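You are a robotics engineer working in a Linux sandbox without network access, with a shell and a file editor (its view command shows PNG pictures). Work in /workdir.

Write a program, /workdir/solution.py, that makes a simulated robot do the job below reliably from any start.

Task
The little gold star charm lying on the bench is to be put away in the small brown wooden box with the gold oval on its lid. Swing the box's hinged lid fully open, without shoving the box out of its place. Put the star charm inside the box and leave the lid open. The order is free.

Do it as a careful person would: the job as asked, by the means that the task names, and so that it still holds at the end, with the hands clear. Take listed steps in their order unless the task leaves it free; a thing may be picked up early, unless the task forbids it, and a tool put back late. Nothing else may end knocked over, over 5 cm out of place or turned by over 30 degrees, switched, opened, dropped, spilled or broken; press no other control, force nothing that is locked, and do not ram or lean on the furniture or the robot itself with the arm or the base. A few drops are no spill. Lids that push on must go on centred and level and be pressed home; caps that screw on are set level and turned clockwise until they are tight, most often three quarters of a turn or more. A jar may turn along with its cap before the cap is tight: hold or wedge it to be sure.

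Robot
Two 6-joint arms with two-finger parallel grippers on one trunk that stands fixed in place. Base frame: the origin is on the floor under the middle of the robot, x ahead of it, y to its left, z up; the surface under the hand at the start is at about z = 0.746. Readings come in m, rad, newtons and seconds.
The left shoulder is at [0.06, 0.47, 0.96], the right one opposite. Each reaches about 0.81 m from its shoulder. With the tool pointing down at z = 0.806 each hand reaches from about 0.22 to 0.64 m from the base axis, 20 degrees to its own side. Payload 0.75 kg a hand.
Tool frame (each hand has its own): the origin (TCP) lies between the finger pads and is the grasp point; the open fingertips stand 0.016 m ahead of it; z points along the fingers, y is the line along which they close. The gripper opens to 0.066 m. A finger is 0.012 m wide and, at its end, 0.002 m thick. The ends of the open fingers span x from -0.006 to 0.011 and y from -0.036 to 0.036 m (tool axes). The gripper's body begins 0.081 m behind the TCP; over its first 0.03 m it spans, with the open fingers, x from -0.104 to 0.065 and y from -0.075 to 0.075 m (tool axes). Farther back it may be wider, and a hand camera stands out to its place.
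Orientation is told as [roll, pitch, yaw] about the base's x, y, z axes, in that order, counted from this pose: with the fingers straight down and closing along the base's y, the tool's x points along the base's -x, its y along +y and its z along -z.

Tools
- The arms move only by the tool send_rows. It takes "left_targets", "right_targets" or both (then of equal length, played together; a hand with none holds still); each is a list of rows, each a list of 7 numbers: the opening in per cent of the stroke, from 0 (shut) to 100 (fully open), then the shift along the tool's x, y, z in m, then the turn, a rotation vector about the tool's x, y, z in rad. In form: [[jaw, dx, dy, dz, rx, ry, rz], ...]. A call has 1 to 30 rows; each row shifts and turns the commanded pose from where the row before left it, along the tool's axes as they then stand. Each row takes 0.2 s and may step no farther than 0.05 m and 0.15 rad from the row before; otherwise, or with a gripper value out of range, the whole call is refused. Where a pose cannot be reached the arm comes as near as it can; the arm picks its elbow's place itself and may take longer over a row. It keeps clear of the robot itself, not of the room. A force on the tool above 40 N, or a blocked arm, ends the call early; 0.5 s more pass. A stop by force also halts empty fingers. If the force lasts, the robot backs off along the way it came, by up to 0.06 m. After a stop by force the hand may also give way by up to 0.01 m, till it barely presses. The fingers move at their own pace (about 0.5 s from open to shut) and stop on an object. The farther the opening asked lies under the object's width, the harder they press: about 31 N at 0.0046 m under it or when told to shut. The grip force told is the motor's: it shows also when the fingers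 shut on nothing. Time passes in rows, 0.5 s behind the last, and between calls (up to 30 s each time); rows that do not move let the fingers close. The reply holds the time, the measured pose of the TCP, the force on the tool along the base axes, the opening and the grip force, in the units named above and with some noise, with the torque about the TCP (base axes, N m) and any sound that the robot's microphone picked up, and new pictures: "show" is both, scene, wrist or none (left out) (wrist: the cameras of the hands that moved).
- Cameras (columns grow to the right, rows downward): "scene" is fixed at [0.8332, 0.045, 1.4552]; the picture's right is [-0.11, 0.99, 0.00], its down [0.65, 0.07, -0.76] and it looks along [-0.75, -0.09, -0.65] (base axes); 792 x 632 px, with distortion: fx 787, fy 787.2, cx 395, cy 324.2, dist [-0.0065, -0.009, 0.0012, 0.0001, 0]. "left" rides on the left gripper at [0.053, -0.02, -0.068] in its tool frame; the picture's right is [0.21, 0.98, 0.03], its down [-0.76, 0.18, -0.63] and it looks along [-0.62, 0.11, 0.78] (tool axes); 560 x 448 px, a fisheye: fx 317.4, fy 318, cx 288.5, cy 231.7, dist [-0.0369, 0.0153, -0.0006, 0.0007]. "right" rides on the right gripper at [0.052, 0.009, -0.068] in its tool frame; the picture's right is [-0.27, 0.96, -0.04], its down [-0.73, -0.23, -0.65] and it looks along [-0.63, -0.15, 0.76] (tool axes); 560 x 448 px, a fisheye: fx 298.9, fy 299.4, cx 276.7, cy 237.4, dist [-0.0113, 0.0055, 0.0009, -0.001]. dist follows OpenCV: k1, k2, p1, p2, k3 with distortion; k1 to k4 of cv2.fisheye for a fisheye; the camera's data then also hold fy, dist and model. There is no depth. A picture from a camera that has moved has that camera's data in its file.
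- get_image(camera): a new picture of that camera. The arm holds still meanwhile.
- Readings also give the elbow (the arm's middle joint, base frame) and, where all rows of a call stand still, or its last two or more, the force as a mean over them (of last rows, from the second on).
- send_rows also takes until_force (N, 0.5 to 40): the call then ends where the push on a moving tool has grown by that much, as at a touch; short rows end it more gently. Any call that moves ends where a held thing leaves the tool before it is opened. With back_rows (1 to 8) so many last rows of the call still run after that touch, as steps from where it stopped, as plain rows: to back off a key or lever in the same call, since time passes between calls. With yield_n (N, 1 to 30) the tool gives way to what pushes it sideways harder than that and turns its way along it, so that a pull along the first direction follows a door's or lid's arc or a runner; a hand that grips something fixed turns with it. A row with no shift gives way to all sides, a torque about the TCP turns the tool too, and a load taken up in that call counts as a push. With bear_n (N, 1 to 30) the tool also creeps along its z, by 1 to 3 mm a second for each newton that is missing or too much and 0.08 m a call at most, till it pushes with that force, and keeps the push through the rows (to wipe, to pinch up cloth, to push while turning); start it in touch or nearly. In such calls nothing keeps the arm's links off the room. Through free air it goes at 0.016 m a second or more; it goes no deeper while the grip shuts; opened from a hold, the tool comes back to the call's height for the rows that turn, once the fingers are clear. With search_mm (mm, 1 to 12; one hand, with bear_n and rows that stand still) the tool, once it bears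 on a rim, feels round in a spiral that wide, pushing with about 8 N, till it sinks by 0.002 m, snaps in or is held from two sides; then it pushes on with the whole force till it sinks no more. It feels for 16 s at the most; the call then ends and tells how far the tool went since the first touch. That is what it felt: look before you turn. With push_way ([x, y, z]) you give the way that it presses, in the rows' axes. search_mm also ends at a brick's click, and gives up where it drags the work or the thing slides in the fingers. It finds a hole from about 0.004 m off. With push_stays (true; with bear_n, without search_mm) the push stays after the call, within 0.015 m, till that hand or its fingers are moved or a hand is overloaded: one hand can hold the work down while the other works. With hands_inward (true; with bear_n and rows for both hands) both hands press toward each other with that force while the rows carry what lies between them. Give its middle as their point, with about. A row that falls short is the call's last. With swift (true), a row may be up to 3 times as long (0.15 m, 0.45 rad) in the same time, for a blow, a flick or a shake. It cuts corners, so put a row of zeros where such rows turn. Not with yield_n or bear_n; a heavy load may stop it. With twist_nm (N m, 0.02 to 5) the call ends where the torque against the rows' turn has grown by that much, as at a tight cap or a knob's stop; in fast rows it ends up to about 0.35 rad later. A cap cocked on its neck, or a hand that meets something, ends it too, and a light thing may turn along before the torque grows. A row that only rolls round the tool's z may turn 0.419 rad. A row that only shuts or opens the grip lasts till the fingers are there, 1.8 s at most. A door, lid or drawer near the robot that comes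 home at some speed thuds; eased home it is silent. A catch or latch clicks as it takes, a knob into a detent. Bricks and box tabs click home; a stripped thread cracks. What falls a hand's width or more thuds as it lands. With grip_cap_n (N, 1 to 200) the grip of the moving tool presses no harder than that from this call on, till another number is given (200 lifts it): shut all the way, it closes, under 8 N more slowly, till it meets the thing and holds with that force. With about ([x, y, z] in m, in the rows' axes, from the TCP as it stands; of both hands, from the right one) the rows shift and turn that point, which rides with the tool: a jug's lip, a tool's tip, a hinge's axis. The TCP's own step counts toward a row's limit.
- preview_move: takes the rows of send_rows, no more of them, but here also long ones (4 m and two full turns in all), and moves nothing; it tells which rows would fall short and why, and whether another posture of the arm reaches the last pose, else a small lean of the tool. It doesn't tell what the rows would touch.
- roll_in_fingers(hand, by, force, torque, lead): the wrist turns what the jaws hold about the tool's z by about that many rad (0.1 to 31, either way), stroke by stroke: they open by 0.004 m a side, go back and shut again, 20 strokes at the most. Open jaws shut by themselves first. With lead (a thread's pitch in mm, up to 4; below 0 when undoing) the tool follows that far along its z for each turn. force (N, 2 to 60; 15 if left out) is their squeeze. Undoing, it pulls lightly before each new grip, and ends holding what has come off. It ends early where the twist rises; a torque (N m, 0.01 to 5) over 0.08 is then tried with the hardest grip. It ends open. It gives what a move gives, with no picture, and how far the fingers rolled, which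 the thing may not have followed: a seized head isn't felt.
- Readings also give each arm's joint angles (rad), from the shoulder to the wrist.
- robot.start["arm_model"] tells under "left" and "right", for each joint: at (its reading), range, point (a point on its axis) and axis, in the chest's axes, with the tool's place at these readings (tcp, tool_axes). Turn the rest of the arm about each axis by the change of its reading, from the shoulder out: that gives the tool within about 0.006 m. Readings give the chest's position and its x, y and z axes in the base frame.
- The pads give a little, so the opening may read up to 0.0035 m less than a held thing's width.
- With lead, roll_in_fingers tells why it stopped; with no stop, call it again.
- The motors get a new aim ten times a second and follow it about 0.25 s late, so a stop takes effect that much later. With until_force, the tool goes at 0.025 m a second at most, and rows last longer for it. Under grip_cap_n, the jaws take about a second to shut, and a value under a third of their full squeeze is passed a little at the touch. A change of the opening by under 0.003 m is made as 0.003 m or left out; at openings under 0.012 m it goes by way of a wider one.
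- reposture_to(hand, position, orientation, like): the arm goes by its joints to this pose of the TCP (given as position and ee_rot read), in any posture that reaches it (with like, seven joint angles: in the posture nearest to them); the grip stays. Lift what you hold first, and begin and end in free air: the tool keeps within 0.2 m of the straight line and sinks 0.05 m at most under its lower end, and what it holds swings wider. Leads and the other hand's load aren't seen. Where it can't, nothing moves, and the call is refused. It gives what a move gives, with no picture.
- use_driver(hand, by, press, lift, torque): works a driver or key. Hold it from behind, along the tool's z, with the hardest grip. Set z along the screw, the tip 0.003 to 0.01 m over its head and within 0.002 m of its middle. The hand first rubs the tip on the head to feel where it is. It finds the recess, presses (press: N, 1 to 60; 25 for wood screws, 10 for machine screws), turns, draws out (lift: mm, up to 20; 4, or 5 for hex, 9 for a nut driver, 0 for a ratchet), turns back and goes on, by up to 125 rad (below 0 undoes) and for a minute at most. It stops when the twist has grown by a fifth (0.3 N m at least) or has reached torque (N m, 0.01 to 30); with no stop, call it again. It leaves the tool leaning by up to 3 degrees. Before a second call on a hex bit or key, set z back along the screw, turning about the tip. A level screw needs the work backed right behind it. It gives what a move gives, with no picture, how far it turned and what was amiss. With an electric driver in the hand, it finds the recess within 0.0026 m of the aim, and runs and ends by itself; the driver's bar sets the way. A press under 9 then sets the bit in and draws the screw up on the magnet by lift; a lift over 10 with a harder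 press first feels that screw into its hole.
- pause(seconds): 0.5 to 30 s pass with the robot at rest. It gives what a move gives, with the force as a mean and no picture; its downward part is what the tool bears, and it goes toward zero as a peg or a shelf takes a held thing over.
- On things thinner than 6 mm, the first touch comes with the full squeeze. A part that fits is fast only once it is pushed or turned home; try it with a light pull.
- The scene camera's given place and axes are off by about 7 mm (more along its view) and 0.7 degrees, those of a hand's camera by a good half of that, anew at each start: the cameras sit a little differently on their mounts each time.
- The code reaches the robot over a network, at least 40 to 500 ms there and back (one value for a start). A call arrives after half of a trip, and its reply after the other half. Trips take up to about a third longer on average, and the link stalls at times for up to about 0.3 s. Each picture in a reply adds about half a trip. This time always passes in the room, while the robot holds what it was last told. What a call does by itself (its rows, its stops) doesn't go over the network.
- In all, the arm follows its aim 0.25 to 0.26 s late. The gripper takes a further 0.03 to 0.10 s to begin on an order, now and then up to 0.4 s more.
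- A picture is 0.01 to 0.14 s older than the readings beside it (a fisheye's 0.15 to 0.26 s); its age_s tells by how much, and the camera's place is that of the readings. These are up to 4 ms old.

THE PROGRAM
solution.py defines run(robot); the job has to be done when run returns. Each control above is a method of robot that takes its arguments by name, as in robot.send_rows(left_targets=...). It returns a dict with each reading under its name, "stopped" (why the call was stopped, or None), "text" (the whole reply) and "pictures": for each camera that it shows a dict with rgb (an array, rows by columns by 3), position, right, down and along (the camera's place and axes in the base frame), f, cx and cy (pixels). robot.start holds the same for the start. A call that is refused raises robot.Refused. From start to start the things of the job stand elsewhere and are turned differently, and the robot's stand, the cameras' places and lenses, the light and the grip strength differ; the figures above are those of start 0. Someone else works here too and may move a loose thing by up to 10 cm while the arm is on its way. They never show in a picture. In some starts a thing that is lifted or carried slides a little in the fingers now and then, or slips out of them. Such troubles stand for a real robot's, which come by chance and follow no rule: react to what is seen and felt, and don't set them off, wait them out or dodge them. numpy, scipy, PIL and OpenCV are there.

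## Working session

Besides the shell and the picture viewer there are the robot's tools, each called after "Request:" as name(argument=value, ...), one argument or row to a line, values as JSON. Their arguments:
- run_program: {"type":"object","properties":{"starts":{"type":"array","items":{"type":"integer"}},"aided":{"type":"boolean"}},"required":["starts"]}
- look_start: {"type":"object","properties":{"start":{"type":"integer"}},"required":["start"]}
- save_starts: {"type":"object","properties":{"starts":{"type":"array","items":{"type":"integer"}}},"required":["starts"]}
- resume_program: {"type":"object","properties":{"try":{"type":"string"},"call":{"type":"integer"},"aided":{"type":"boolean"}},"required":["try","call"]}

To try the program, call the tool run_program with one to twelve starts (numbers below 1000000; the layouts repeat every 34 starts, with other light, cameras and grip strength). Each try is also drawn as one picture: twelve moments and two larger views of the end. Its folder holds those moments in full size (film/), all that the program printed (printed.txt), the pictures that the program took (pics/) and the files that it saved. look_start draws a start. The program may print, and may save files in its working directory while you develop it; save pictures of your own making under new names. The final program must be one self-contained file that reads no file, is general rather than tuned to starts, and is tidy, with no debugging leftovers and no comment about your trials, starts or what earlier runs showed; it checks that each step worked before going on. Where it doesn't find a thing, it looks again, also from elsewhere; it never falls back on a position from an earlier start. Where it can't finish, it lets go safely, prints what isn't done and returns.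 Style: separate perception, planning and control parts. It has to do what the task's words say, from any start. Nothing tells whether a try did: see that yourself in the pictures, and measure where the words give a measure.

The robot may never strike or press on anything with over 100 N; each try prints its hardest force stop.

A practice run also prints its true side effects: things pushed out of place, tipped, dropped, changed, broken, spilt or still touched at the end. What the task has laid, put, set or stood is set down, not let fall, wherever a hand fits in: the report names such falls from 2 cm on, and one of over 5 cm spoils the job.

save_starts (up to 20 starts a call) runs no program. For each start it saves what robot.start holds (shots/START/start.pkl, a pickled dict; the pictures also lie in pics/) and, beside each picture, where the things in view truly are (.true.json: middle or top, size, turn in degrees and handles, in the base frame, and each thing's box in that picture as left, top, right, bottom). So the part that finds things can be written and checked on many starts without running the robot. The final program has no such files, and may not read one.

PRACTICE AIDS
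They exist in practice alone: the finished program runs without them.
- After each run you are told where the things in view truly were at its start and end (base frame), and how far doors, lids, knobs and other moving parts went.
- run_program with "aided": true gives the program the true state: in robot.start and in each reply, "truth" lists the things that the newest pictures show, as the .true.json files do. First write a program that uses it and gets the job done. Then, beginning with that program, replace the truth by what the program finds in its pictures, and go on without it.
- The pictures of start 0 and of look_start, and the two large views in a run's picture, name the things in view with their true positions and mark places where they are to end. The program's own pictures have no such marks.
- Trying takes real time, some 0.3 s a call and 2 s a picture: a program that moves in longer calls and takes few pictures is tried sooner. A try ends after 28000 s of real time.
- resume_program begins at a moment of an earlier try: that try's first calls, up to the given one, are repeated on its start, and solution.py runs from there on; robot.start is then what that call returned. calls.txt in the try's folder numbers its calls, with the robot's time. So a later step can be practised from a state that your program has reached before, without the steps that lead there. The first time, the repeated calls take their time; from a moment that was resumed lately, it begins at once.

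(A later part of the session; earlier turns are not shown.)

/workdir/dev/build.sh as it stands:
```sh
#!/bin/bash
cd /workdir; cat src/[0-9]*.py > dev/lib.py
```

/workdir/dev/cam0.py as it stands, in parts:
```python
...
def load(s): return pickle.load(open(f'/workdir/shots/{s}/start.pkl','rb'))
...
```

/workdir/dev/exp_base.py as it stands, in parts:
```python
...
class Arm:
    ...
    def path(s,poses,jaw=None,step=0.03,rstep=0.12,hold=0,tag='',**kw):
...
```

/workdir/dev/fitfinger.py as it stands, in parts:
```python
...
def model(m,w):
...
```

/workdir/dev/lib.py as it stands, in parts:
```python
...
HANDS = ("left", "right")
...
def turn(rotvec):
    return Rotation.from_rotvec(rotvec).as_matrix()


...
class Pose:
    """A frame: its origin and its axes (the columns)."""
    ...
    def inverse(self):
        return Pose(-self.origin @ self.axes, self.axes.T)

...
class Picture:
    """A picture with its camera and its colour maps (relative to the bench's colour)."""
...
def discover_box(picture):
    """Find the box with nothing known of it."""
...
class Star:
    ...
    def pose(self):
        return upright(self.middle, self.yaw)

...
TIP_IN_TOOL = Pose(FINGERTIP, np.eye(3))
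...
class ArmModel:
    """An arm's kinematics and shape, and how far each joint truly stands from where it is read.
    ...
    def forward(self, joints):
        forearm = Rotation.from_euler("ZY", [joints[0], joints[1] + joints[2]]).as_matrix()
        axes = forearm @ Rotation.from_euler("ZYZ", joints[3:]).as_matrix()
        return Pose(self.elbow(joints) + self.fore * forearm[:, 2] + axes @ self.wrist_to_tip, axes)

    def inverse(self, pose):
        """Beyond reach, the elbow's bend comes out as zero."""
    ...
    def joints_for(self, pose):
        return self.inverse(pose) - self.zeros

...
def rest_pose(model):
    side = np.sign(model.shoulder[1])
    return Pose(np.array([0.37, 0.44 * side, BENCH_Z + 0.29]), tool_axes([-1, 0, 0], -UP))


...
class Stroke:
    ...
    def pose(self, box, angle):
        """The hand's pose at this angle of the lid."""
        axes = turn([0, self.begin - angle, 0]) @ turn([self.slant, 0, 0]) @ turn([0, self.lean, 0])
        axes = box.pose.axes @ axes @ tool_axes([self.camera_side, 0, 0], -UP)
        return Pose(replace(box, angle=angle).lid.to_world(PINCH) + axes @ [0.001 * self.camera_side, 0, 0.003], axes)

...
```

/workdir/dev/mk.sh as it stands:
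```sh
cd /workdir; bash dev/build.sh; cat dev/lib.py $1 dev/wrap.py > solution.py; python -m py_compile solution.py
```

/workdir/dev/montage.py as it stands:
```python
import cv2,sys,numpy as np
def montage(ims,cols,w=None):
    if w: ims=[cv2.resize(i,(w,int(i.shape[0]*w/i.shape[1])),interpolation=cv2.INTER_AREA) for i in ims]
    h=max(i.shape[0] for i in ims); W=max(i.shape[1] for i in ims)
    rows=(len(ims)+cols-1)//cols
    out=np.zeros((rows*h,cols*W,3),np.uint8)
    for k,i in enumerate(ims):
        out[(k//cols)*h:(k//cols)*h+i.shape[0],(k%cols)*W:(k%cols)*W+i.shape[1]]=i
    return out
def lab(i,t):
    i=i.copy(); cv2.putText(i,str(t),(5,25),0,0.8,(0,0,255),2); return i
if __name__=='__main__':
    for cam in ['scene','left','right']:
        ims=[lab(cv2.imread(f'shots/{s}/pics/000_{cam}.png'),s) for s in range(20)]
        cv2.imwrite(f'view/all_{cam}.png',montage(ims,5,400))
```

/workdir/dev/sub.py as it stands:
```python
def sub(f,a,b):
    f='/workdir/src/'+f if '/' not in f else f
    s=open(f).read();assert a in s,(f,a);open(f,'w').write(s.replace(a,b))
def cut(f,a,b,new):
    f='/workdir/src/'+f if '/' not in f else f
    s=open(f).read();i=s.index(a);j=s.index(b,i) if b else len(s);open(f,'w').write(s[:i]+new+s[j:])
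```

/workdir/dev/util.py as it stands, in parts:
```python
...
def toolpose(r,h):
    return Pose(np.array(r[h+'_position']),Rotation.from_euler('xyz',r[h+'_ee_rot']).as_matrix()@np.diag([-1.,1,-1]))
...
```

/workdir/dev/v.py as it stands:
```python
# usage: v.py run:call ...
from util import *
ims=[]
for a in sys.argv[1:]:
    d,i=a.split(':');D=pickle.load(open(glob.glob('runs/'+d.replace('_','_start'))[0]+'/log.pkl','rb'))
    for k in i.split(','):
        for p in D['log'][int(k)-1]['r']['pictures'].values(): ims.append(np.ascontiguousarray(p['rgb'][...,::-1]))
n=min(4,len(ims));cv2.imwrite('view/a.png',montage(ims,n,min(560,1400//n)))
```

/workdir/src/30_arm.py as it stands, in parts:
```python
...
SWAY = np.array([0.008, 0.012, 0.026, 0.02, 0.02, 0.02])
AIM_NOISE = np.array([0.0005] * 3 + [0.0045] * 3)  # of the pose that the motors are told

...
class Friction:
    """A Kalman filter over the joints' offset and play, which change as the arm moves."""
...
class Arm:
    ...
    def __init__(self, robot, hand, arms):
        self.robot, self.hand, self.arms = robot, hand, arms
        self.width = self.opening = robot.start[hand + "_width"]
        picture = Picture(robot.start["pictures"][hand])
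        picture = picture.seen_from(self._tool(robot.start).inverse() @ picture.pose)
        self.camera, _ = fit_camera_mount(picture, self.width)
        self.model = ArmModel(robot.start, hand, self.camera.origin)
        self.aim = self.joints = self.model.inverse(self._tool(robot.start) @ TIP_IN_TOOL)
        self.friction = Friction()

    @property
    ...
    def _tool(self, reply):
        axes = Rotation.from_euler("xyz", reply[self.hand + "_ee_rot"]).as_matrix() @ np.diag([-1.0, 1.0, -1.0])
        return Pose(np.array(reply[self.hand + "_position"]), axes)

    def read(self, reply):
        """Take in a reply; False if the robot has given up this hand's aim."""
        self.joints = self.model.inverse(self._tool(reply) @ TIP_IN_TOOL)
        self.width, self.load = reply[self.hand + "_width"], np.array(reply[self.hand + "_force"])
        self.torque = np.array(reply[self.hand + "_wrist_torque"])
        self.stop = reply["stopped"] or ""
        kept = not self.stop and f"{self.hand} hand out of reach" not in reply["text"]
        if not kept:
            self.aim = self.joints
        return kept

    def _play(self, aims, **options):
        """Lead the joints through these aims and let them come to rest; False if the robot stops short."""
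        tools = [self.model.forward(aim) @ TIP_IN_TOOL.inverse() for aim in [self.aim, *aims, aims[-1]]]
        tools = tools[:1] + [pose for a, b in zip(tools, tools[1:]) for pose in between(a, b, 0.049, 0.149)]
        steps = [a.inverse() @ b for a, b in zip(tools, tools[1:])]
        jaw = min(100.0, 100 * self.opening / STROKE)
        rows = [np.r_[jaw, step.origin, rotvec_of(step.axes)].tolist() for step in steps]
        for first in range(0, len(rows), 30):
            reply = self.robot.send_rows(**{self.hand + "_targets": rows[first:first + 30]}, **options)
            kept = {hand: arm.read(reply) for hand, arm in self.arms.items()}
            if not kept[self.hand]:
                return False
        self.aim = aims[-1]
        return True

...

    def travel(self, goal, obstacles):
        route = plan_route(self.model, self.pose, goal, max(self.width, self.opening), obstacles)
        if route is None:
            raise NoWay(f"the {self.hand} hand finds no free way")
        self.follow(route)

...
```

Request:
run_program(
  starts=[35,36,37,40,44,48,49,51,53],
  aided=true,
)

```text
start 35: the program ran to its end; ended at 256 s after 130 calls; force stops 0; side effects: none; picture: runs/042_start35/film.png
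truly, at the start (base frame, m): music box lid middle [0.329, 0.004, 0.822], turned to -0.0 degrees (shut 0.0, open 100.0); star charm middle [0.398, -0.161, 0.757], turned 63.0 degrees; music box middle [0.329, 0.004, 0.785], turned 98.0 degrees; music box crank middle [0.388, 0.03, 0.784], turned to 0.5 degrees (shut 0.0, open 360.0); brush washer key middle [0.477, -0.147, 0.782], slid to -0.0 (shut 0.0, open 0.002); water jug middle [0.488, -0.301, 0.817], turned -79.0 degrees; nail drill bit middle [0.364, 0.264, 0.766], turned to 0.0 degrees (shut 0.0, open 360.0); ring middle [0.463, 0.177, 0.761], turned -68.0 degrees; brush washer mat middle [0.543, -0.128, 0.788], turned to -0.0 degrees (shut 0.0, open 360.0); brush washer middle [0.529, -0.132, 0.793], turned -74.0 degrees; bangle middle [0.5, 0.131, 0.763], turned -68.0 degrees; ring dish middle [0.494, 0.147, 0.76], turned -68.0 degrees; ring middle [0.497, 0.191, 0.762], turned -68.0 degrees; make-up brush middle [0.51, 0.031, 0.764], turned 4.0 degrees; nail drill switch middle [0.384, 0.354, 0.784], slid to 0.0 (shut 0.0, open 0.008); make-up brush middle [0.513, 0.002, 0.764], turned 4.0 degrees
truly, at the end (base frame, m): music box lid middle [0.276, -0.001, 0.86], turned to 98.2 degrees (shut 0.0, open 100.0); star charm middle [0.317, -0.024, 0.785], turned 166.0 degrees; music box middle [0.327, 0.008, 0.785], turned 100.0 degrees; gel brush middle [0.489, 0.473, 0.834], turned -86.0 degrees; gel brush middle [0.487, 0.499, 0.834], turned -86.0 degrees; bag sealer arm middle [0.4, -0.53, 0.821], turned to -0.0 degrees (shut 0.0, open 18.0); nail polish cap middle [0.518, 0.413, 0.809], turned -110.0 degrees; nail drill switch middle [0.384, 0.354, 0.784], slid to 0.0 (shut 0.0, open 0.008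); gel brush pot middle [0.488, 0.486, 0.797], turned -86.0 degrees; nail polish cap middle [0.521, 0.377, 0.809], turned -83.0 degrees; nail drill middle [0.383, 0.35, 0.767], turned -102.0 degrees; nail polish cap middle [0.523, 0.341, 0.809], turned -64.0 degrees; loose nail tip middle [0.403, 0.46, 0.757], turned 39.0 degrees; loose nail tip middle [0.438, 0.452, 0.757], turned -66.0 degrees; water jug middle [0.488, -0.301, 0.817], turned -79.0 degrees; packing board middle [0.322, -0.533, 0.766], turned -86.0 degrees
truly, parts that move: music box lid turns from 0 (shut) to 100 (open) degrees: -0 at the start, -0 to 98.2 on the way, 98.2 at the end; music box crank turns from 0 (shut) to 360 (open) degrees: 0.5 at the start, 0.4 to 6.4 on the way, 6.4 at the end; brush washer key slides from 0 (shut) to 2 (open) mm: -0 at the start, -0 to -0 on the way, -0 at the end; nail drill bit turns from 0 (shut) to 360 (open) degrees: 0 at the start, 0 to 0 on the way, 0 at the end; brush washer mat turns from 0 (shut) to 360 (open) degrees: -0 at the start, -0 to -0 on the way, -0 at the end; nail drill switch slides from 0 (shut) to 8 (open) mm: 0 at the start, 0 to 0 on the way, 0 at the end; bag sealer arm turns from 0 (shut) to 18 (open) degrees: -0 at the start, -0 to -0 on the way, -0 at the end; ultrasonic cleaner key slides from 0 (shut) to 2 (open) mm: -0 at the start, -0 to -0 on the way, -0 at the end
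The lid is open and the star lies in the box.

start 36: the program ran to its end; ended at 313 s after 157 calls; force stops 0; side effects: none; picture: runs/042_start36/film.png
truly, at the start (base frame, m): music box lid middle [0.349, -0.005, 0.819], turned to -0.0 degrees (shut 0.0, open 100.0); star charm middle [0.335, -0.085, 0.754], turned -44.0 degrees; music box middle [0.349, -0.004, 0.782], turned -38.0 degrees; music box crank middle [0.324, -0.064, 0.781], turned to 0.5 degrees (shut 0.0, open 360.0); nail drill bit middle [0.493, 0.186, 0.763], turned to 0.0 degrees (shut 0.0, open 360.0); nail drill switch middle [0.481, 0.277, 0.781], slid to 0.0 (shut 0.0, open 0.008); brush washer key middle [0.503, -0.152, 0.779], slid to -0.0 (shut 0.0, open 0.002); ring middle [0.506, 0.121, 0.758], turned -90.0 degrees; nail drill middle [0.481, 0.273, 0.764], turned -83.0 degrees; bangle middle [0.524, 0.062, 0.76], turned -90.0 degrees; ring dish middle [0.524, 0.08, 0.757], turned -90.0 degrees; ring middle [0.544, 0.12, 0.759], turned -90.0 degrees; felt cleaning pad middle [0.551, 0.191, 0.765]; make-up brush middle [0.517, -0.087, 0.761], turned -5.0 degrees; brush washer mat middle [0.565, -0.18, 0.785], turned to -0.0 degrees (shut 0.0, open 360.0); brush washer middle [0.552, -0.174, 0.79], turned -114.0 degrees
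truly, at the end (base frame, m): music box lid middle [0.385, 0.04, 0.857], turned to 98.5 degrees (shut 0.0, open 100.0); star charm middle [0.389, -0.014, 0.782], turned 12.0 degrees; music box middle [0.353, -0.002, 0.782], turned -37.0 degrees; bag sealer arm middle [0.326, -0.565, 0.818], turned to -0.0 degrees (shut 0.0, open 18.0); gel brush middle [0.572, 0.439, 0.831], turned -95.0 degrees; gel brush middle [0.57, 0.412, 0.831], turned -95.0 degrees; packing board middle [0.248, -0.556, 0.801], turned -95.0 degrees; loose nail tip middle [0.482, 0.413, 0.754], turned 30.0 degrees; water jug middle [0.514, -0.319, 0.814], turned -157.0 degrees; bag sealer middle [0.324, -0.582, 0.777], turned -95.0 degrees; tin of wax middle [0.518, -0.489, 0.768], turned -95.0 degrees; emery board middle [0.49, 0.512, 0.753], turned -92.0 degrees; tin of wax middle [0.524, -0.414, 0.768], turned -95.0 degrees; gel brush pot middle [0.571, 0.425, 0.794], turned -95.0 degrees; loose nail tip middle [0.517, 0.4, 0.754], turned -75.0 degrees; nail drill switch middle [0.481, 0.277, 0.781], slid to 0.0 (shut 0.0, open 0.008)
truly, parts that move: music box lid turns from 0 (shut) to 100 (open) degrees: -0 at the start, -0 to 98.5 on the way, 98.5 at the end; music box crank turns from 0 (shut) to 360 (open) degrees: 0.5 at the start, 0.5 to 6.1 on the way, 6.1 at the end; nail drill bit turns from 0 (shut) to 360 (open) degrees: 0 at the start, 0 to 0 on the way, 0 at the end; nail drill switch slides from 0 (shut) to 8 (open) mm: 0 at the start, 0 to 0 on the way, 0 at the end; brush washer key slides from 0 (shut) to 2 (open) mm: -0 at the start, -0 to -0 on the way, -0 at the end; brush washer mat turns from 0 (shut) to 360 (open) degrees: -0 at the start, -0 to -0 on the way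, -0 at the end; ultrasonic cleaner key slides from 0 (shut) to 2 (open) mm: -0 at the start, -0 to -0 on the way, -0 at the end; bag sealer arm turns from 0 (shut) to 18 (open) degrees: -0 at the start, -0 to -0 on the way, -0 at the end
The lid is open and the star lies in the box.

start 37: the program ran to its end; ended at 358 s after 158 calls; force stops 0; side effects: none; picture: runs/042_start37/film.png
truly, at the start (base frame, m): music box lid middle [0.303, 0.152, 0.822], turned to -0.0 degrees (shut 0.0, open 100.0); star charm middle [0.348, -0.269, 0.757], turned 166.0 degrees; music box middle [0.303, 0.152, 0.785], turned 179.0 degrees; music box crank middle [0.287, 0.214, 0.784], turned to 0.5 degrees (shut 0.0, open 360.0); nail drill switch middle [0.454, 0.29, 0.784], slid to 0.0 (shut 0.0, open 0.008); nail drill middle [0.456, 0.287, 0.767], turned -52.0 degrees; nail polish cap middle [0.554, 0.239, 0.809], turned -56.0 degrees; nail drill bit middle [0.511, 0.218, 0.765], turned to 0.0 degrees (shut 0.0, open 360.0); nail polish bottle middle [0.554, 0.239, 0.778], turned -56.0 degrees; gel brush middle [0.58, 0.372, 0.834], turned -94.0 degrees; loose nail tip middle [0.495, 0.383, 0.757], turned 44.0 degrees; nail polish cap middle [0.6, 0.309, 0.809], turned -118.0 degrees; gel brush middle [0.581, 0.399, 0.834], turned -94.0 degrees; loose nail tip middle [0.527, 0.36, 0.757], turned -74.0 degrees; felt cleaning pad middle [0.564, 0.151, 0.767]; ring middle [0.523, 0.089, 0.761], turned -85.0 degrees
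truly, at the end (base frame, m): music box lid middle [0.302, 0.1, 0.86], turned to 99.8 degrees (shut 0.0, open 100.0); star charm middle [0.265, 0.161, 0.785], turned 94.0 degrees; music box middle [0.303, 0.153, 0.785], turned 179.0 degrees; water jug middle [0.501, -0.374, 0.817], turned -114.0 degrees; bag sealer arm middle [0.351, -0.608, 0.821], turned to -0.0 degrees (shut 0.0, open 18.0); gel brush middle [0.581, 0.399, 0.834], turned -94.0 degrees; gel brush middle [0.58, 0.372, 0.834], turned -94.0 degrees; nail drill switch middle [0.454, 0.29, 0.784], slid to 0.0 (shut 0.0, open 0.008); emery board middle [0.498, 0.472, 0.756], turned -91.0 degrees; loose nail tip middle [0.495, 0.383, 0.757], turned 44.0 degrees; tin of wax middle [0.547, -0.454, 0.771], turned -94.0 degrees; nail drill middle [0.456, 0.287, 0.767], turned -52.0 degrees; gel brush pot middle [0.58, 0.386, 0.797], turned -94.0 degrees; emery board middle [0.533, 0.485, 0.756], turned 79.0 degrees; tin of wax middle [0.542, -0.529, 0.771], turned -94.0 degrees; loose nail tip middle [0.527, 0.36, 0.757], turned -74.0 degrees
truly, parts that move: music box lid turns from 0 (shut) to 100 (open) degrees: -0 at the start, -0 to 99.8 on the way, 99.8 at the end; music box crank turns from 0 (shut) to 360 (open) degrees: 0.5 at the start, 0.5 to 3.2 on the way, 3.2 at the end; nail drill switch slides from 0 (shut) to 8 (open) mm: 0 at the start, 0 to 0 on the way, 0 at the end; nail drill bit turns from 0 (shut) to 360 (open) degrees: 0 at the start, 0 to 0 on the way, 0 at the end; bag sealer arm turns from 0 (shut) to 18 (open) degrees: -0 at the start, -0 to -0 on the way, -0 at the end; brush washer key slides from 0 (shut) to 2 (open) mm: -0 at the start, -0 to -0 on the way, -0 at the end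; music box swan turns from 0 (shut) to 360 (open) degrees: 0 at the start, -9.5 to 0 on the way, -9.5 at the end; brush washer mat turns from 0 (shut) to 360 (open) degrees: -0 at the start, -0 to -0 on the way, -0 at the end
Setback: the left hand was stopped: stopped in row 3 (left hand): the held thing left the tool; the commanded pose is now the measured one.
The lid is open and the star lies in the box.

start 40: the program ran to its end; ended at 280 s after 154 calls; force stops 0; side effects: none; picture: runs/042_start40/film.png
truly, at the start (base frame, m): music box lid middle [0.317, 0.182, 0.815], turned to -0.0 degrees (shut 0.0, open 100.0); star charm middle [0.424, -0.153, 0.75], turned -70.0 degrees; music box middle [0.317, 0.182, 0.778], turned 45.0 degrees; nail drill switch middle [0.487, 0.311, 0.777], slid to 0.0 (shut 0.0, open 0.008); music box crank middle [0.372, 0.15, 0.777], turned to 0.5 degrees (shut 0.0, open 360.0); nail drill middle [0.485, 0.307, 0.76], turned -116.0 degrees; gel brush middle [0.58, 0.464, 0.827], turned -89.0 degrees; nail drill bit middle [0.447, 0.228, 0.759], turned to 0.0 degrees (shut 0.0, open 360.0); gel brush middle [0.58, 0.491, 0.827], turned -89.0 degrees; loose nail tip middle [0.435, 0.493, 0.75], turned 2.0 degrees; nail polish cap middle [0.606, 0.367, 0.802], turned -87.0 degrees; nail polish cap middle [0.603, 0.304, 0.802], turned -91.0 degrees; brush washer key middle [0.508, -0.138, 0.775], slid to -0.0 (shut 0.0, open 0.002); nail polish cap middle [0.606, 0.403, 0.802], turned -114.0 degrees; loose nail tip middle [0.503, 0.462, 0.75], turned -80.0 degrees; gel brush pot middle [0.58, 0.478, 0.79], turned -89.0 degrees
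truly, at the end (base frame, m): music box lid middle [0.272, 0.221, 0.853], turned to 98.4 degrees (shut 0.0, open 100.0); star charm middle [0.278, 0.178, 0.778], turned 7.0 degrees; music box middle [0.312, 0.187, 0.778], turned 50.0 degrees; bag sealer arm middle [0.429, -0.531, 0.814], turned to -0.0 degrees (shut 0.0, open 18.0); gel brush middle [0.58, 0.464, 0.827], turned -89.0 degrees; gel brush middle [0.58, 0.491, 0.827], turned -89.0 degrees; packing board middle [0.351, -0.529, 0.759], turned -89.0 degrees; loose nail tip middle [0.435, 0.493, 0.75], turned 2.0 degrees; bag sealer middle [0.429, -0.549, 0.773], turned -90.0 degrees; nail drill switch middle [0.487, 0.311, 0.777], slid to 0.0 (shut 0.0, open 0.008); loose nail tip middle [0.503, 0.462, 0.75], turned -80.0 degrees; nail drill middle [0.485, 0.307, 0.76], turned -116.0 degrees; gel brush pot middle [0.58, 0.478, 0.79], turned -89.0 degrees; nail polish cap middle [0.606, 0.403, 0.802], turned -114.0 degrees; emery board middle [0.491, 0.557, 0.749], turned -86.0 degrees; nail polish cap middle [0.606, 0.367, 0.802], turned -87.0 degrees
truly, parts that move: music box lid turns from 0 (shut) to 100 (open) degrees: -0 at the start, -0 to 98.5 on the way, 98.4 at the end; nail drill switch slides from 0 (shut) to 8 (open) mm: 0 at the start, 0 to 0 on the way, 0 at the end; music box crank turns from 0 (shut) to 360 (open) degrees: 0.5 at the start, 0.5 to 5.1 on the way, 5.1 at the end; nail drill bit turns from 0 (shut) to 360 (open) degrees: 0 at the start, 0 to 0 on the way, 0 at the end; brush washer key slides from 0 (shut) to 2 (open) mm: -0 at the start, -0 to -0 on the way, -0 at the end; bag sealer arm turns from 0 (shut) to 18 (open) degrees: -0 at the start, -0 to -0 on the way,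 -0 at the end; music box swan turns from 0 (shut) to 360 (open) degrees: -0.2 at the start, -0.3 to -0.2 on the way, -0.3 at the end; brush washer mat turns from 0 (shut) to 360 (open) degrees: -0 at the start, -0 to -0 on the way, -0 at the end
The lid is open and the star lies in the box.

start 44: the program ran to its end; ended at 282 s after 153 calls; force stops 0; side effects: none; picture: runs/042_start44/film.png
truly, at the start (base frame, m): music box lid middle [0.368, 0.142, 0.822], turned to -0.0 degrees (shut 0.0, open 100.0); star charm middle [0.377, -0.089, 0.757], turned 3.0 degrees; music box middle [0.368, 0.142, 0.785], turned -67.0 degrees; nail drill switch middle [0.437, 0.296, 0.784], slid to 0.0 (shut 0.0, open 0.008); nail polish cap middle [0.53, 0.235, 0.809], turned -33.0 degrees; nail polish cap middle [0.51, 0.323, 0.809], turned -39.0 degrees; nail drill middle [0.438, 0.293, 0.767], turned -66.0 degrees; music box crank middle [0.317, 0.102, 0.784], turned to 0.5 degrees (shut 0.0, open 360.0); nail drill bit middle [0.474, 0.212, 0.765], turned to 0.0 degrees (shut 0.0, open 360.0); gel brush middle [0.534, 0.398, 0.834], turned -89.0 degrees; nail polish cap middle [0.56, 0.337, 0.809], turned -114.0 degrees; nail polish bottle middle [0.53, 0.235, 0.777], turned -33.0 degrees; nail polish bottle middle [0.51, 0.323, 0.777], turned -39.0 degrees; gel brush middle [0.534, 0.425, 0.834], turned -89.0 degrees; felt cleaning pad middle [0.538, 0.176, 0.767]; loose nail tip middle [0.448, 0.39, 0.756], turned 36.0 degrees
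truly, at the end (base frame, m): music box lid middle [0.417, 0.16, 0.86], turned to 99.0 degrees (shut 0.0, open 100.0); star charm middle [0.367, 0.179, 0.785], turned -6.0 degrees; music box middle [0.368, 0.139, 0.785], turned -67.0 degrees; gel brush middle [0.534, 0.398, 0.834], turned -89.0 degrees; bag sealer arm middle [0.39, -0.598, 0.82], turned to -0.0 degrees (shut 0.0, open 18.0); nail polish cap middle [0.51, 0.323, 0.809], turned -39.0 degrees; emery board middle [0.445, 0.491, 0.756], turned 94.0 degrees; loose nail tip middle [0.448, 0.39, 0.756], turned 36.0 degrees; nail drill switch middle [0.437, 0.296, 0.784], slid to 0.0 (shut 0.0, open 0.008); water jug middle [0.519, -0.352, 0.816], turned -109.0 degrees; emery board middle [0.479, 0.506, 0.756], turned -96.0 degrees; loose nail tip middle [0.483, 0.381, 0.756], turned -69.0 degrees; loose nail tip middle [0.502, 0.449, 0.756], turned -34.0 degrees; nail drill middle [0.438, 0.293, 0.767], turned -66.0 degrees; packing board middle [0.311, -0.597, 0.766], turned -89.0 degrees; nail polish bottle middle [0.51, 0.323, 0.777], turned -39.0 degrees
truly, parts that move: music box lid turns from 0 (shut) to 100 (open) degrees: -0 at the start, -0 to 99 on the way, 99 at the end; nail drill switch slides from 0 (shut) to 8 (open) mm: 0 at the start, 0 to 0 on the way, 0 at the end; music box crank turns from 0 (shut) to 360 (open) degrees: 0.5 at the start, -0.1 to 1.7 on the way, 1.7 at the end; nail drill bit turns from 0 (shut) to 360 (open) degrees: 0 at the start, 0 to 0 on the way, 0 at the end; bag sealer arm turns from 0 (shut) to 18 (open) degrees: -0 at the start, -0 to -0 on the way, -0 at the end; music box swan turns from 0 (shut) to 360 (open) degrees: 0 at the start, 0 to 0.1 on the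 way, 0 at the end; brush washer key slides from 0 (shut) to 2 (open) mm: -0 at the start, -0 to -0 on the way, -0 at the end; brush washer mat turns from 0 (shut) to 360 (open) degrees: -0 at the start, -0 to -0 on the way, -0 at the end
The lid is open and the star lies in the box.

start 48: the program ran to its end; ended at 523 s after 221 calls; force stops 0; side effects: none; picture: runs/042_start48/film.png
truly, at the start (base frame, m): music box lid middle [0.422, 0.0, 0.811], turned to -0.0 degrees (shut 0.0, open 100.0); star charm middle [0.314, -0.091, 0.746], turned -92.0 degrees; music box middle [0.422, 0.0, 0.774], turned 134.0 degrees; brush washer key middle [0.561, -0.152, 0.771], slid to -0.0 (shut 0.0, open 0.002); music box crank middle [0.455, 0.055, 0.773], turned to 0.5 degrees (shut 0.0, open 360.0); water jug middle [0.575, -0.339, 0.806], turned -109.0 degrees; brush washer mat middle [0.616, -0.193, 0.776], turned to -0.0 degrees (shut 0.0, open 360.0); brush washer middle [0.604, -0.184, 0.781], turned -126.0 degrees; nail drill bit middle [0.45, 0.205, 0.754], turned to 0.0 degrees (shut 0.0, open 360.0); make-up brush middle [0.598, -0.1, 0.753], turned -10.0 degrees; make-up brush middle [0.585, -0.06, 0.753], turned 1.0 degrees; bangle middle [0.526, 0.068, 0.751], turned -126.0 degrees; nail drill switch middle [0.448, 0.296, 0.773], slid to 0.0 (shut 0.0, open 0.008); make-up brush middle [0.584, -0.03, 0.753], turned 1.0 degrees; ring dish middle [0.536, 0.081, 0.749], turned -126.0 degrees; nail drill middle [0.448, 0.293, 0.756], turned -89.0 degrees
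truly, at the end (base frame, m): music box lid middle [0.385, -0.039, 0.849], turned to 100.0 degrees (shut 0.0, open 100.0); star charm middle [0.391, 0.008, 0.774], turned -172.0 degrees; music box middle [0.423, -0.002, 0.774], turned 134.0 degrees; bag sealer arm middle [0.448, -0.586, 0.809], turned to -0.0 degrees (shut 0.0, open 18.0); packing board middle [0.37, -0.586, 0.793], turned -88.0 degrees; gel brush middle [0.583, 0.438, 0.823], turned -89.0 degrees; gel brush middle [0.583, 0.412, 0.823], turned -89.0 degrees; nail drill switch middle [0.448, 0.296, 0.773], slid to 0.0 (shut 0.0, open 0.008); loose nail tip middle [0.496, 0.403, 0.745], turned 36.0 degrees; emery board middle [0.493, 0.503, 0.745], turned -86.0 degrees; nail drill middle [0.448, 0.293, 0.756], turned -89.0 degrees; water jug middle [0.575, -0.339, 0.806], turned -109.0 degrees; gel brush pot middle [0.583, 0.425, 0.786], turned -89.0 degrees; loose nail tip middle [0.532, 0.394, 0.745], turned -69.0 degrees; emery board middle [0.527, 0.519, 0.745], turned -96.0 degrees; bag sealer middle [0.448, -0.604, 0.769], turned -89.0 degrees
truly, parts that move: music box lid turns from 0 (shut) to 100 (open) degrees: -0 at the start, -0 to 100 on the way, 100 at the end; brush washer key slides from 0 (shut) to 2 (open) mm: -0 at the start, -0 to -0 on the way, -0 at the end; music box crank turns from 0 (shut) to 360 (open) degrees: 0.5 at the start, 0.5 to 3.1 on the way, 3.1 at the end; brush washer mat turns from 0 (shut) to 360 (open) degrees: -0 at the start, -0 to -0 on the way, -0 at the end; nail drill bit turns from 0 (shut) to 360 (open) degrees: 0 at the start, 0 to 0 on the way, 0 at the end; nail drill switch slides from 0 (shut) to 8 (open) mm: 0 at the start, 0 to 0 on the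 way, 0 at the end; bag sealer arm turns from 0 (shut) to 18 (open) degrees: -0 at the start, -0 to -0 on the way, -0 at the end; ultrasonic cleaner key slides from 0 (shut) to 2 (open) mm: -0 at the start, -0 to -0 on the way, -0 at the end
Setback: the work is not where it was.
The lid is open and the star lies in the box.

start 49: the program ran to its end; ended at 361 s after 154 calls; force stops 0; side effects: none; picture: runs/042_start49/film.png
truly, at the start (base frame, m): music box lid middle [0.402, -0.022, 0.827], turned to -0.0 degrees (shut 0.0, open 100.0); star charm middle [0.338, -0.234, 0.762], turned 143.0 degrees; music box middle [0.402, -0.022, 0.79], turned 7.0 degrees; water jug middle [0.549, -0.292, 0.822], turned -75.0 degrees; brush washer key middle [0.485, -0.165, 0.787], slid to -0.0 (shut 0.0, open 0.002); nail drill bit middle [0.386, 0.26, 0.771], turned to 0.0 degrees (shut 0.0, open 360.0); music box crank middle [0.426, -0.082, 0.789], turned to 0.5 degrees (shut 0.0, open 360.0); brush washer mat middle [0.547, -0.137, 0.793], turned to -0.0 degrees (shut 0.0, open 360.0); brush washer middle [0.534, -0.142, 0.798], turned -66.0 degrees; ring middle [0.547, 0.164, 0.767], turned -93.0 degrees; bangle middle [0.561, 0.105, 0.768], turned -93.0 degrees; nail drill switch middle [0.444, 0.331, 0.789], slid to 0.0 (shut 0.0, open 0.008); ring dish middle [0.562, 0.122, 0.766], turned -93.0 degrees; nail drill middle [0.442, 0.328, 0.772], turned -130.0 degrees; ring middle [0.582, 0.162, 0.767], turned -93.0 degrees; bag sealer arm middle [0.452, -0.542, 0.826], turned to -0.0 degrees (shut 0.0, open 18.0)
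truly, at the end (base frame, m): music box lid middle [0.399, 0.031, 0.865], turned to 99.0 degrees (shut 0.0, open 100.0); star charm middle [0.367, -0.009, 0.79], turned 62.0 degrees; music box middle [0.404, -0.022, 0.79], turned 6.0 degrees; bag sealer arm middle [0.452, -0.542, 0.826], turned to -0.0 degrees (shut 0.0, open 18.0); nail drill switch middle [0.444, 0.331, 0.789], slid to 0.0 (shut 0.0, open 0.008); packing board middle [0.373, -0.543, 0.771], turned -87.0 degrees; nail drill middle [0.442, 0.328, 0.772], turned -130.0 degrees; loose nail tip middle [0.478, 0.448, 0.762], turned 38.0 degrees; bag sealer middle [0.453, -0.56, 0.785], turned -87.0 degrees; nail drill bit middle [0.386, 0.26, 0.771], turned to 0.0 degrees (shut 0.0, open 360.0); water jug middle [0.549, -0.292, 0.822], turned -75.0 degrees; tin of wax middle [0.632, -0.441, 0.776], turned -87.0 degrees; tin of wax middle [0.629, -0.366, 0.776], turned -87.0 degrees; lash comb middle [0.585, -0.598, 0.766], turned -87.0 degrees; brush washer key middle [0.485, -0.165, 0.787], slid to -0.0 (shut 0.0, open 0.002); felt cleaning pad middle [0.575, 0.237, 0.773]
truly, parts that move: music box lid turns from 0 (shut) to 100 (open) degrees: -0 at the start, -0 to 99 on the way, 99 at the end; brush washer key slides from 0 (shut) to 2 (open) mm: -0 at the start, -0 to -0 on the way, -0 at the end; nail drill bit turns from 0 (shut) to 360 (open) degrees: 0 at the start, 0 to 0 on the way, 0 at the end; music box crank turns from 0 (shut) to 360 (open) degrees: 0.5 at the start, 0.5 to 2.2 on the way, 2.2 at the end; brush washer mat turns from 0 (shut) to 360 (open) degrees: -0 at the start, -0 to -0 on the way, -0 at the end; nail drill switch slides from 0 (shut) to 8 (open) mm: 0 at the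 start, 0 to 0 on the way, 0 at the end; bag sealer arm turns from 0 (shut) to 18 (open) degrees: -0 at the start, -0 to -0 on the way, -0 at the end; ultrasonic cleaner key slides from 0 (shut) to 2 (open) mm: -0 at the start, -0 to -0 on the way, -0 at the end
The lid is open and the star lies in the box.

start 51: the program ran to its end; ended at 292 s after 141 calls; force stops 0; side effects: none; picture: runs/042_start51/film.png
truly, at the start (base frame, m): music box lid middle [0.311, 0.096, 0.816], turned to -0.0 degrees (shut 0.0, open 100.0); star charm middle [0.322, -0.056, 0.751], turned 149.0 degrees; music box middle [0.311, 0.096, 0.779], turned 52.0 degrees; brush washer key middle [0.444, -0.182, 0.776], slid to -0.0 (shut 0.0, open 0.002); music box crank middle [0.37, 0.071, 0.778], turned to 0.5 degrees (shut 0.0, open 360.0); brush washer mat middle [0.512, -0.177, 0.781], turned to -0.0 degrees (shut 0.0, open 360.0); make-up brush middle [0.468, -0.01, 0.758], turned 10.0 degrees; brush washer middle [0.498, -0.178, 0.786], turned -86.0 degrees; make-up brush middle [0.504, -0.077, 0.758], turned 4.0 degrees; make-up brush middle [0.502, -0.047, 0.758], turned 4.0 degrees; bangle middle [0.494, 0.091, 0.756], turned -81.0 degrees; water jug middle [0.506, -0.326, 0.81], turned -106.0 degrees; ring dish middle [0.491, 0.109, 0.753], turned -81.0 degrees; nail drill switch middle [0.394, 0.271, 0.777], slid to 0.0 (shut 0.0, open 0.008); ultrasonic cleaner key middle [0.617, -0.034, 0.782], slid to -0.0 (shut 0.0, open 0.002); ring middle [0.467, 0.148, 0.755], turned -81.0 degrees
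truly, at the end (base frame, m): music box lid middle [0.267, 0.13, 0.854], turned to 98.7 degrees (shut 0.0, open 100.0); star charm middle [0.279, 0.081, 0.779], turned 66.0 degrees; music box middle [0.309, 0.097, 0.779], turned 52.0 degrees; gel brush middle [0.476, 0.451, 0.827], turned -86.0 degrees; gel brush middle [0.478, 0.424, 0.827], turned -86.0 degrees; bag sealer arm middle [0.391, -0.579, 0.814], turned to -0.0 degrees (shut 0.0, open 18.0); gel brush pot middle [0.477, 0.437, 0.79], turned -86.0 degrees; nail polish cap middle [0.507, 0.364, 0.803], turned -110.0 degrees; nail polish cap middle [0.479, 0.3, 0.803], turned -52.0 degrees; nail polish cap middle [0.51, 0.328, 0.803], turned -83.0 degrees; loose nail tip middle [0.391, 0.411, 0.75], turned 39.0 degrees; loose nail tip middle [0.427, 0.403, 0.75], turned -66.0 degrees; loose nail tip middle [0.442, 0.473, 0.75], turned -31.0 degrees; emery board middle [0.383, 0.51, 0.75], turned -83.0 degrees; water jug middle [0.506, -0.326, 0.81], turned -106.0 degrees; emery board middle [0.416, 0.528, 0.75], turned -93.0 degrees
truly, parts that move: music box lid turns from 0 (shut) to 100 (open) degrees: -0 at the start, -0 to 98.7 on the way, 98.7 at the end; brush washer key slides from 0 (shut) to 2 (open) mm: -0 at the start, -0 to -0 on the way, -0 at the end; music box crank turns from 0 (shut) to 360 (open) degrees: 0.5 at the start, 0.2 to 2.7 on the way, 2.7 at the end; brush washer mat turns from 0 (shut) to 360 (open) degrees: -0 at the start, -0 to -0 on the way, -0 at the end; nail drill switch slides from 0 (shut) to 8 (open) mm: 0 at the start, 0 to 0 on the way, 0 at the end; ultrasonic cleaner key slides from 0 (shut) to 2 (open) mm: -0 at the start, -0 to -0 on the way, -0 at the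 end; bag sealer arm turns from 0 (shut) to 18 (open) degrees: -0 at the start, -0 to -0 on the way, -0 at the end; nail drill bit turns from 0 (shut) to 360 (open) degrees: 0 at the start, 0 to 0 on the way, 0 at the end
The lid is open and the star lies in the box.

start 53: the program ran to its end; ended at 116 s after 100 calls; force stops 0; side effects: none; picture: runs/042_start53/film.png
truly, at the start (base frame, m): music box lid middle [0.307, 0.155, 0.819], turned to -0.0 degrees (shut 0.0, open 100.0); star charm middle [0.266, 0.054, 0.755], turned 93.0 degrees; music box middle [0.307, 0.155, 0.783], turned -166.0 degrees; music box crank middle [0.275, 0.211, 0.781], turned to 0.5 degrees (shut 0.0, open 360.0); nail drill switch middle [0.443, 0.357, 0.781], slid to 0.0 (shut 0.0, open 0.008); nail drill middle [0.446, 0.354, 0.764], turned -45.0 degrees; loose nail tip middle [0.448, 0.476, 0.754], turned 47.0 degrees; brush washer key middle [0.493, -0.132, 0.779], slid to -0.0 (shut 0.0, open 0.002); gel brush middle [0.571, 0.469, 0.831], turned -90.0 degrees; gel brush middle [0.571, 0.496, 0.831], turned -90.0 degrees; loose nail tip middle [0.519, 0.453, 0.754], turned -70.0 degrees; nail drill bit middle [0.508, 0.292, 0.763], turned to 0.0 degrees (shut 0.0, open 360.0); make-up brush middle [0.546, 0.039, 0.762], turned -6.0 degrees; emery board middle [0.483, 0.563, 0.754], turned -87.0 degrees; nail polish cap middle [0.596, 0.408, 0.807], turned -115.0 degrees; gel brush pot middle [0.571, 0.483, 0.794], turned -90.0 degrees
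truly, at the end (base frame, m): music box lid middle [0.307, 0.155, 0.819], turned to -0.0 degrees (shut 0.0, open 100.0); star charm middle [0.266, 0.054, 0.755], turned 93.0 degrees; music box middle [0.307, 0.155, 0.783], turned -166.0 degrees; nail drill switch middle [0.443, 0.357, 0.781], slid to 0.0 (shut 0.0, open 0.008); nail drill middle [0.446, 0.354, 0.764], turned -45.0 degrees; music box crank middle [0.275, 0.211, 0.781], turned to 0.5 degrees (shut 0.0, open 360.0); loose nail tip middle [0.448, 0.476, 0.754], turned 47.0 degrees; gel brush middle [0.571, 0.469, 0.831], turned -90.0 degrees; gel brush middle [0.571, 0.496, 0.831], turned -90.0 degrees; loose nail tip middle [0.519, 0.453, 0.754], turned -70.0 degrees; nail drill bit middle [0.508, 0.292, 0.763], turned to 0.0 degrees (shut 0.0, open 360.0); emery board middle [0.483, 0.563, 0.754], turned -87.0 degrees; nail polish cap middle [0.596, 0.408, 0.807], turned -115.0 degrees; gel brush pot middle [0.571, 0.483, 0.794], turned -90.0 degrees; nail polish cap middle [0.596, 0.372, 0.807], turned -88.0 degrees; loose nail tip middle [0.539, 0.521, 0.754], turned -35.0 degrees
truly, parts that move: music box lid turns from 0 (shut) to 100 (open) degrees: -0 at the start, -0 to -0 on the way, -0 at the end; music box crank turns from 0 (shut) to 360 (open) degrees: 0.5 at the start, 0.5 to 0.5 on the way, 0.5 at the end; nail drill switch slides from 0 (shut) to 8 (open) mm: 0 at the start, 0 to 0 on the way, 0 at the end; brush washer key slides from 0 (shut) to 2 (open) mm: -0 at the start, -0 to -0 on the way, -0 at the end; nail drill bit turns from 0 (shut) to 360 (open) degrees: 0 at the start, 0 to 0 on the way, 0 at the end; bag sealer arm turns from 0 (shut) to 18 (open) degrees: -0 at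 the start, -0 to -0 on the way, -0 at the end; uv steriliser lid turns from 0 (shut) to 100 (open) degrees: -0 at the start, -0 to -0 on the way, -0 at the end; uv steriliser key slides from 0 (shut) to 2 (open) mm: -0 at the start, -0 to -0 on the way, -0 at the end
Setback: the right hand was stopped: out of reach.
Setback: the right hand was stopped: out of reach.
Setback: the right hand was stopped: out of reach.
Setback: the right hand was stopped: out of reach.
Setback: the right hand was stopped: out of reach.
Setback: the right hand was stopped: out of reach.
Setback: the right hand was stopped: out of reach.
Setback: the right hand was stopped: out of reach.
Setback: the right hand was stopped: out of reach.
Setback: the right hand was stopped: out of reach.
Setback: the right hand was stopped: out of reach.
Setback: the right hand was stopped: out of reach.
Setback: the right hand was stopped: out of reach.
Setback: the right hand was stopped: out of reach.
Setback: the right hand was stopped: out of reach.
Setback: the right hand was stopped: out of reach.
Not done: the lid is not fully open and the star is not in the box.
```

```bash
cd /workdir && head -14 runs/042_start53/out.txt | sed -E 's/ lid -?0.0 box \[0.*//; s/  */ /g' | cut -c1-200; python - <<'E'
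import sys;sys.path.insert(0,'dev')
from util import *
D=pickle.load(open('runs/042_start53/log.pkl','rb'));n=0
for i,e in enumerate(D['log']):
    if 'out of reach' in e['r']['text'] and n<2:
        n+=1;t=e['r']['text'];k=t.index('out of reach');print(i+1,e['tag'],t[max(0,k-100):k+500]);print('aim',e.get('aim'),e['r']['right_joint angles'],e['r']['left_position'],e['r']['right_position'],e['r']['left_elbow'])
E
```

```text
 !! 4 stopped in row 29 (right hand): the arm was blocked; the com [] None
 !! Setback 4 the right hand was stopped: stopped in row 29 (right hand): the arm was blocked; the commanded pose is now the measured one
 !! 5 None [('right hand out of reach, approached as far as the arm can', 'row 1 (row 1: joint 3, 5 at its end (1 is at the shoulder); short by 0.011 m and 0.017 rad)')] None
 !! Setback 5 the right hand was stopped: out of reach
 !! 6 None [('right hand out of reach, approached as far as the arm can', 'row 1 (row 1: joint 3, 5 at its end (1 is at the shoulder); short by 0.011 m and 0.017 rad)')] None
 !! Setback 6 the right hand was stopped: out of reach
 !! 7 None [('right hand out of reach, approached as far as the arm can', 'row 1 (row 1: joint 3, 5 at its end (1 is at the shoulder); short by 0.011 m and 0.017 rad)')] None
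 !! Setback 7 the right hand was stopped: out of reach
 !! 11 None [('right hand out of reach, approached as far as the arm can', 'row 1 (row 1: joint 3, 5 at its end (1 is at the shoulder); short by 0.01 m and 0.017 rad)')] None
 !! Setback 11 the right hand was stopped: out of reach
 !! 12 None [('right hand out of reach, approached as far as the arm can', 'row 1 (row 1: joint 3, 5 at its end (1 is at the shoulder); short by 0.011 m and 0.017 rad)')] None
 !! Setback 12 the right hand was stopped: out of reach
 !! 13 None [('right hand out of reach, approached as far as the arm can', 'row 1 (row 1: joint 3, 5 at its end (1 is at the shoulder); short by 0.01 m and 0.017 rad)')] None
 !! Setback 13 the right hand was stopped: out of reach
5 travel<travel<park angles: [0.12, 0.88, 0.0, 0.031, 0.051, 2.21, 0.157]
right_elbow: [0.327, -0.438, 1.106]
right hand out of reach, approached as far as the arm can: row 1 (row 1: joint 3, 5 at its end (1 is at the shoulder); short by 0.011 m and 0.017 rad)
right joints allow a turn about the tool's z of: [0.0, 0.0]
chest position: [0.0002, -0.0, 0.9602]
chest axes: [[1.0, 0.0, 0.0], [0.0, 1.0, 0.0], [0.0, 0.0, 1.0]]
stops so far: 1
aim None [0.12, 0.88, 0.0, 0.031, 0.051, 2.21, 0.157] [0.299, 0.4067, 1.0443] [0.5654, -0.401, 1.0899] [0.0121, 0.4831, 1.262]
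6 travel<travel<park angles: [0.12, 0.88, 0.0, 0.031, 0.051, 2.21, 0.157]
right_elbow: [0.327, -0.438, 1.106]
right hand out of reach, approached as far as the arm can: row 1 (row 1: joint 3, 5 at its end (1 is at the shoulder); short by 0.011 m and 0.017 rad)
right joints allow a turn about the tool's z of: [0.0, 0.0]
chest position: [0.0002, -0.0, 0.9602]
chest axes: [[1.0, 0.0, 0.0], [0.0, 1.0, 0.0], [0.0, 0.0, 1.0]]
stops so far: 1
aim None [0.12, 0.88, 0.0, 0.031, 0.051, 2.21, 0.157] [0.299, 0.4067, 1.0443] [0.5654, -0.401, 1.0899] [0.0121, 0.4831, 1.262]
```

```bash
cd /workdir && python - <<'E'
import sys;sys.path.insert(0,'dev')
from util import *
D=pickle.load(open('runs/042_start53/log.pkl','rb'));S=D['start']
print('start',S['right_joint angles'],S['right_position'],S['right_ee_rot'],S['arm_model']['right']['range'])
for i,e in enumerate(D['log'][:4]): print(i+1,e['call'],e['tag'])
e=D['log'][3];rows=np.array(e['kw']['right_targets']);m=ArmModel(S,'right',np.array([.05,0,-.068]));p=toolpose(S,'right')
print('rest',m.joints_for(rest_pose(m)))
for k,r in enumerate(rows):
    p=p@Pose(r[1:4],turn(r[4:]))
    if k%3==0 or k>26: print(k+1,p.origin,m.inverse(p@TIP_IN_TOOL))
for h,pp in S['pictures'].items():
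    b=discover_box(Picture(pp));print(h,b and (b.pose.origin,b.score))
for e in D['log'][:3]:
  for h,pp in e['r']['pictures'].items():
    b=discover_box(Picture(pp));print(h,b and (b.pose.origin,b.score,b.angle))
E
python dev/v.py 042_53:1,2,3
```

```text
start [1.141, 0.983, 0.0, 0.15, 0.0, 2.035, 1.14] [0.2888, 0.0293, 1.0045] [-0.024, 0.01, 0.002] [[-3.05433, 3.05433], [-1.81514, 1.22173], [0.0, 0.0], [0.03491, 3.10669], [-3.05433, 3.05433], [-1.8326, 2.19911], [-3.05433, 3.05433]]
1 get_image overviews<locate_box<advance
2 get_image look<dlook<overviews
3 get_image look<dlook<overviews
4 send_rows travel<travel<park
rest [0.1  0.04 1.56 0.   1.54 0.1 ]
1 [0.29 0.03 1.02] [1.14 1.1  0.06 0.   1.98 1.14]
4 [ 0.34 -0.01  1.03] [1.02 0.98 0.23 0.   1.93 1.02]
7 [ 0.38 -0.06  1.05] [0.91 0.86 0.4  0.   1.88 0.9 ]
10 [ 0.41 -0.12  1.06] [0.79 0.74 0.56 0.   1.83 0.79]
13 [ 0.43 -0.17  1.07] [0.67 0.62 0.73 0.   1.78 0.67]
16 [ 0.44 -0.23  1.08] [0.56 0.5  0.9  0.   1.73 0.56]
19 [ 0.43 -0.29  1.08] [0.44 0.38 1.07 0.   1.68 0.44]
22 [ 0.42 -0.35  1.08] [0.33 0.26 1.23 0.   1.63 0.32]
25 [ 0.4  -0.4   1.07] [0.21 0.14 1.4  0.   1.58 0.21]
28 [ 0.37 -0.44  1.06] [0.09 0.02 1.57 0.   1.53 0.09]
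29 [ 0.37 -0.44  1.06] [0.09 0.02 1.57 0.   1.53 0.09]
scene (array([0.31, 0.15, 0.74]), 0.9132590444903234)
right (array([0.32, 0.17, 0.75]), 0.862726727743306)
left (array([0.29, 0.14, 0.76]), 0.920917495879733)
scene (array([0.31, 0.15, 0.74]), 0.9110831178776173, np.float64(0.0021538933880852484))
left (array([0.29, 0.14, 0.76]), 0.9200133665424944, np.float64(0.009249192342172585))
right (array([0.32, 0.17, 0.75]), 0.8571367359779843, np.float64(-0.02813193320770485))
```

View /workdir/view/a.png

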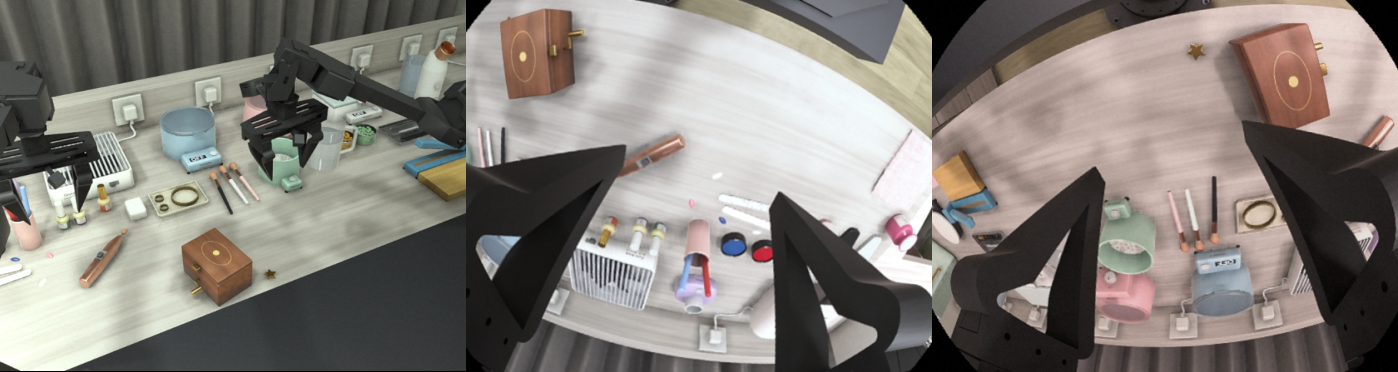

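```bash
cd /workdir && cat > dev/ed.py <<'E'
from sub import *
sub('30_arm.py','''    def travel(self, goal, obstacles):
''','''    def bend_elbow(self):
        """Rows could buckle a straight arm the wrong way, so it is bent by its joints."""
        aim = self.joints + BENDING
        tool = self.model.forward(aim) @ TIP_IN_TOOL.inverse()
        with suppress(self.robot.Refused):
            reply = self.robot.reposture_to(
                hand=self.hand, position=tool.origin.tolist(), like=(self.angles + np.insert(BENDING, 2, 0)).tolist(),
                orientation=Rotation.from_matrix(tool.axes @ TOOL_DOWN).as_euler("xyz").tolist())
            self.aim = aim
            self._share(reply)

    def travel(self, goal, obstacles):
        if self.joints[2] < STRAIGHT:
            self.bend_elbow()
''')
sub('30_arm.py','@ np.diag([-1.0, 1.0, -1.0])','@ TOOL_DOWN')
sub('30_arm.py','''AIM_NOISE =''','''STRAIGHT, BENDING = 0.25, np.array([0, -0.4, 0.65, 0, -0.25, 0])
TOOL_DOWN = np.diag([-1.0, 1.0, -1.0])  # the tool's axes from which its orientation is counted
AIM_NOISE =''')
sub('30_arm.py','''            kept = {hand: arm.read(reply) for hand, arm in self.arms.items()}
            if not kept[self.hand]:
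''','''            if not self._share(reply):
''')
sub('30_arm.py','''    def _play(self''','''    def _share(self, reply):
        """Let both arms read a reply; False if this one's aim has been given up."""
        return {hand: arm.read(reply) for hand, arm in self.arms.items()}[self.hand]

    def _play(self''')
sub('30_arm.py','''        self.torque = np.array(reply[self.hand + "_wrist_torque"])
''','''        self.torque = np.array(reply[self.hand + "_wrist_torque"])
        self.angles = np.array(reply[self.hand + "_joint angles"])
''')
sub('30_arm.py','''        self.friction = Friction()
''','''        self.angles = np.array(robot.start[hand + "_joint angles"])
        self.friction = Friction()
''')
E
cd dev && python ed.py && cd .. && bash dev/mk.sh; python - <<'E'
import sys;sys.path.insert(0,'dev')
from util import *
seen={}
for f in glob.glob('shots/*/start.pkl'): seen[f.split('/')[1]]=pickle.load(open(f,'rb'))
for f in glob.glob('runs/04[12]*/log.pkl'): seen[f.split('/')[1].split('start')[1]]=pickle.load(open(f,'rb'))['start']
print(len(seen))
for h in HANDS:
    J=np.array([s[h+'_joint angles'] for s in seen.values()]);P=np.array([s[h+'_position'] for s in seen.values()])
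    print(h,J.min(0),J.max(0),P.min(0),P.max(0),np.sort(J[:,3])[:6])
print(sorted(round(np.linalg.norm(np.array(s['left_position'])-s['right_position']),2) for s in seen.values())[:5])
E
```

```text
60
left [ 0.17 -0.36  0.    0.55 -0.    1.45  0.17] [1.07 0.77 0.   1.99 0.   1.86 1.07] [0.27 0.02 1.01] [0.44 0.41 1.14] [0.55 0.89 0.94 0.96 0.98 1.  ]
right [ 0.41 -0.04  0.    0.15 -0.    1.48  0.41] [1.14 0.98 0.   1.66 0.   2.07 1.14] [ 0.26 -0.31  1.  ] [0.42 0.03 1.11] [0.15 0.22 0.27 0.38 0.64 0.66]
[np.float64(0.19), np.float64(0.23), np.float64(0.24), np.float64(0.24), np.float64(0.25)]
```

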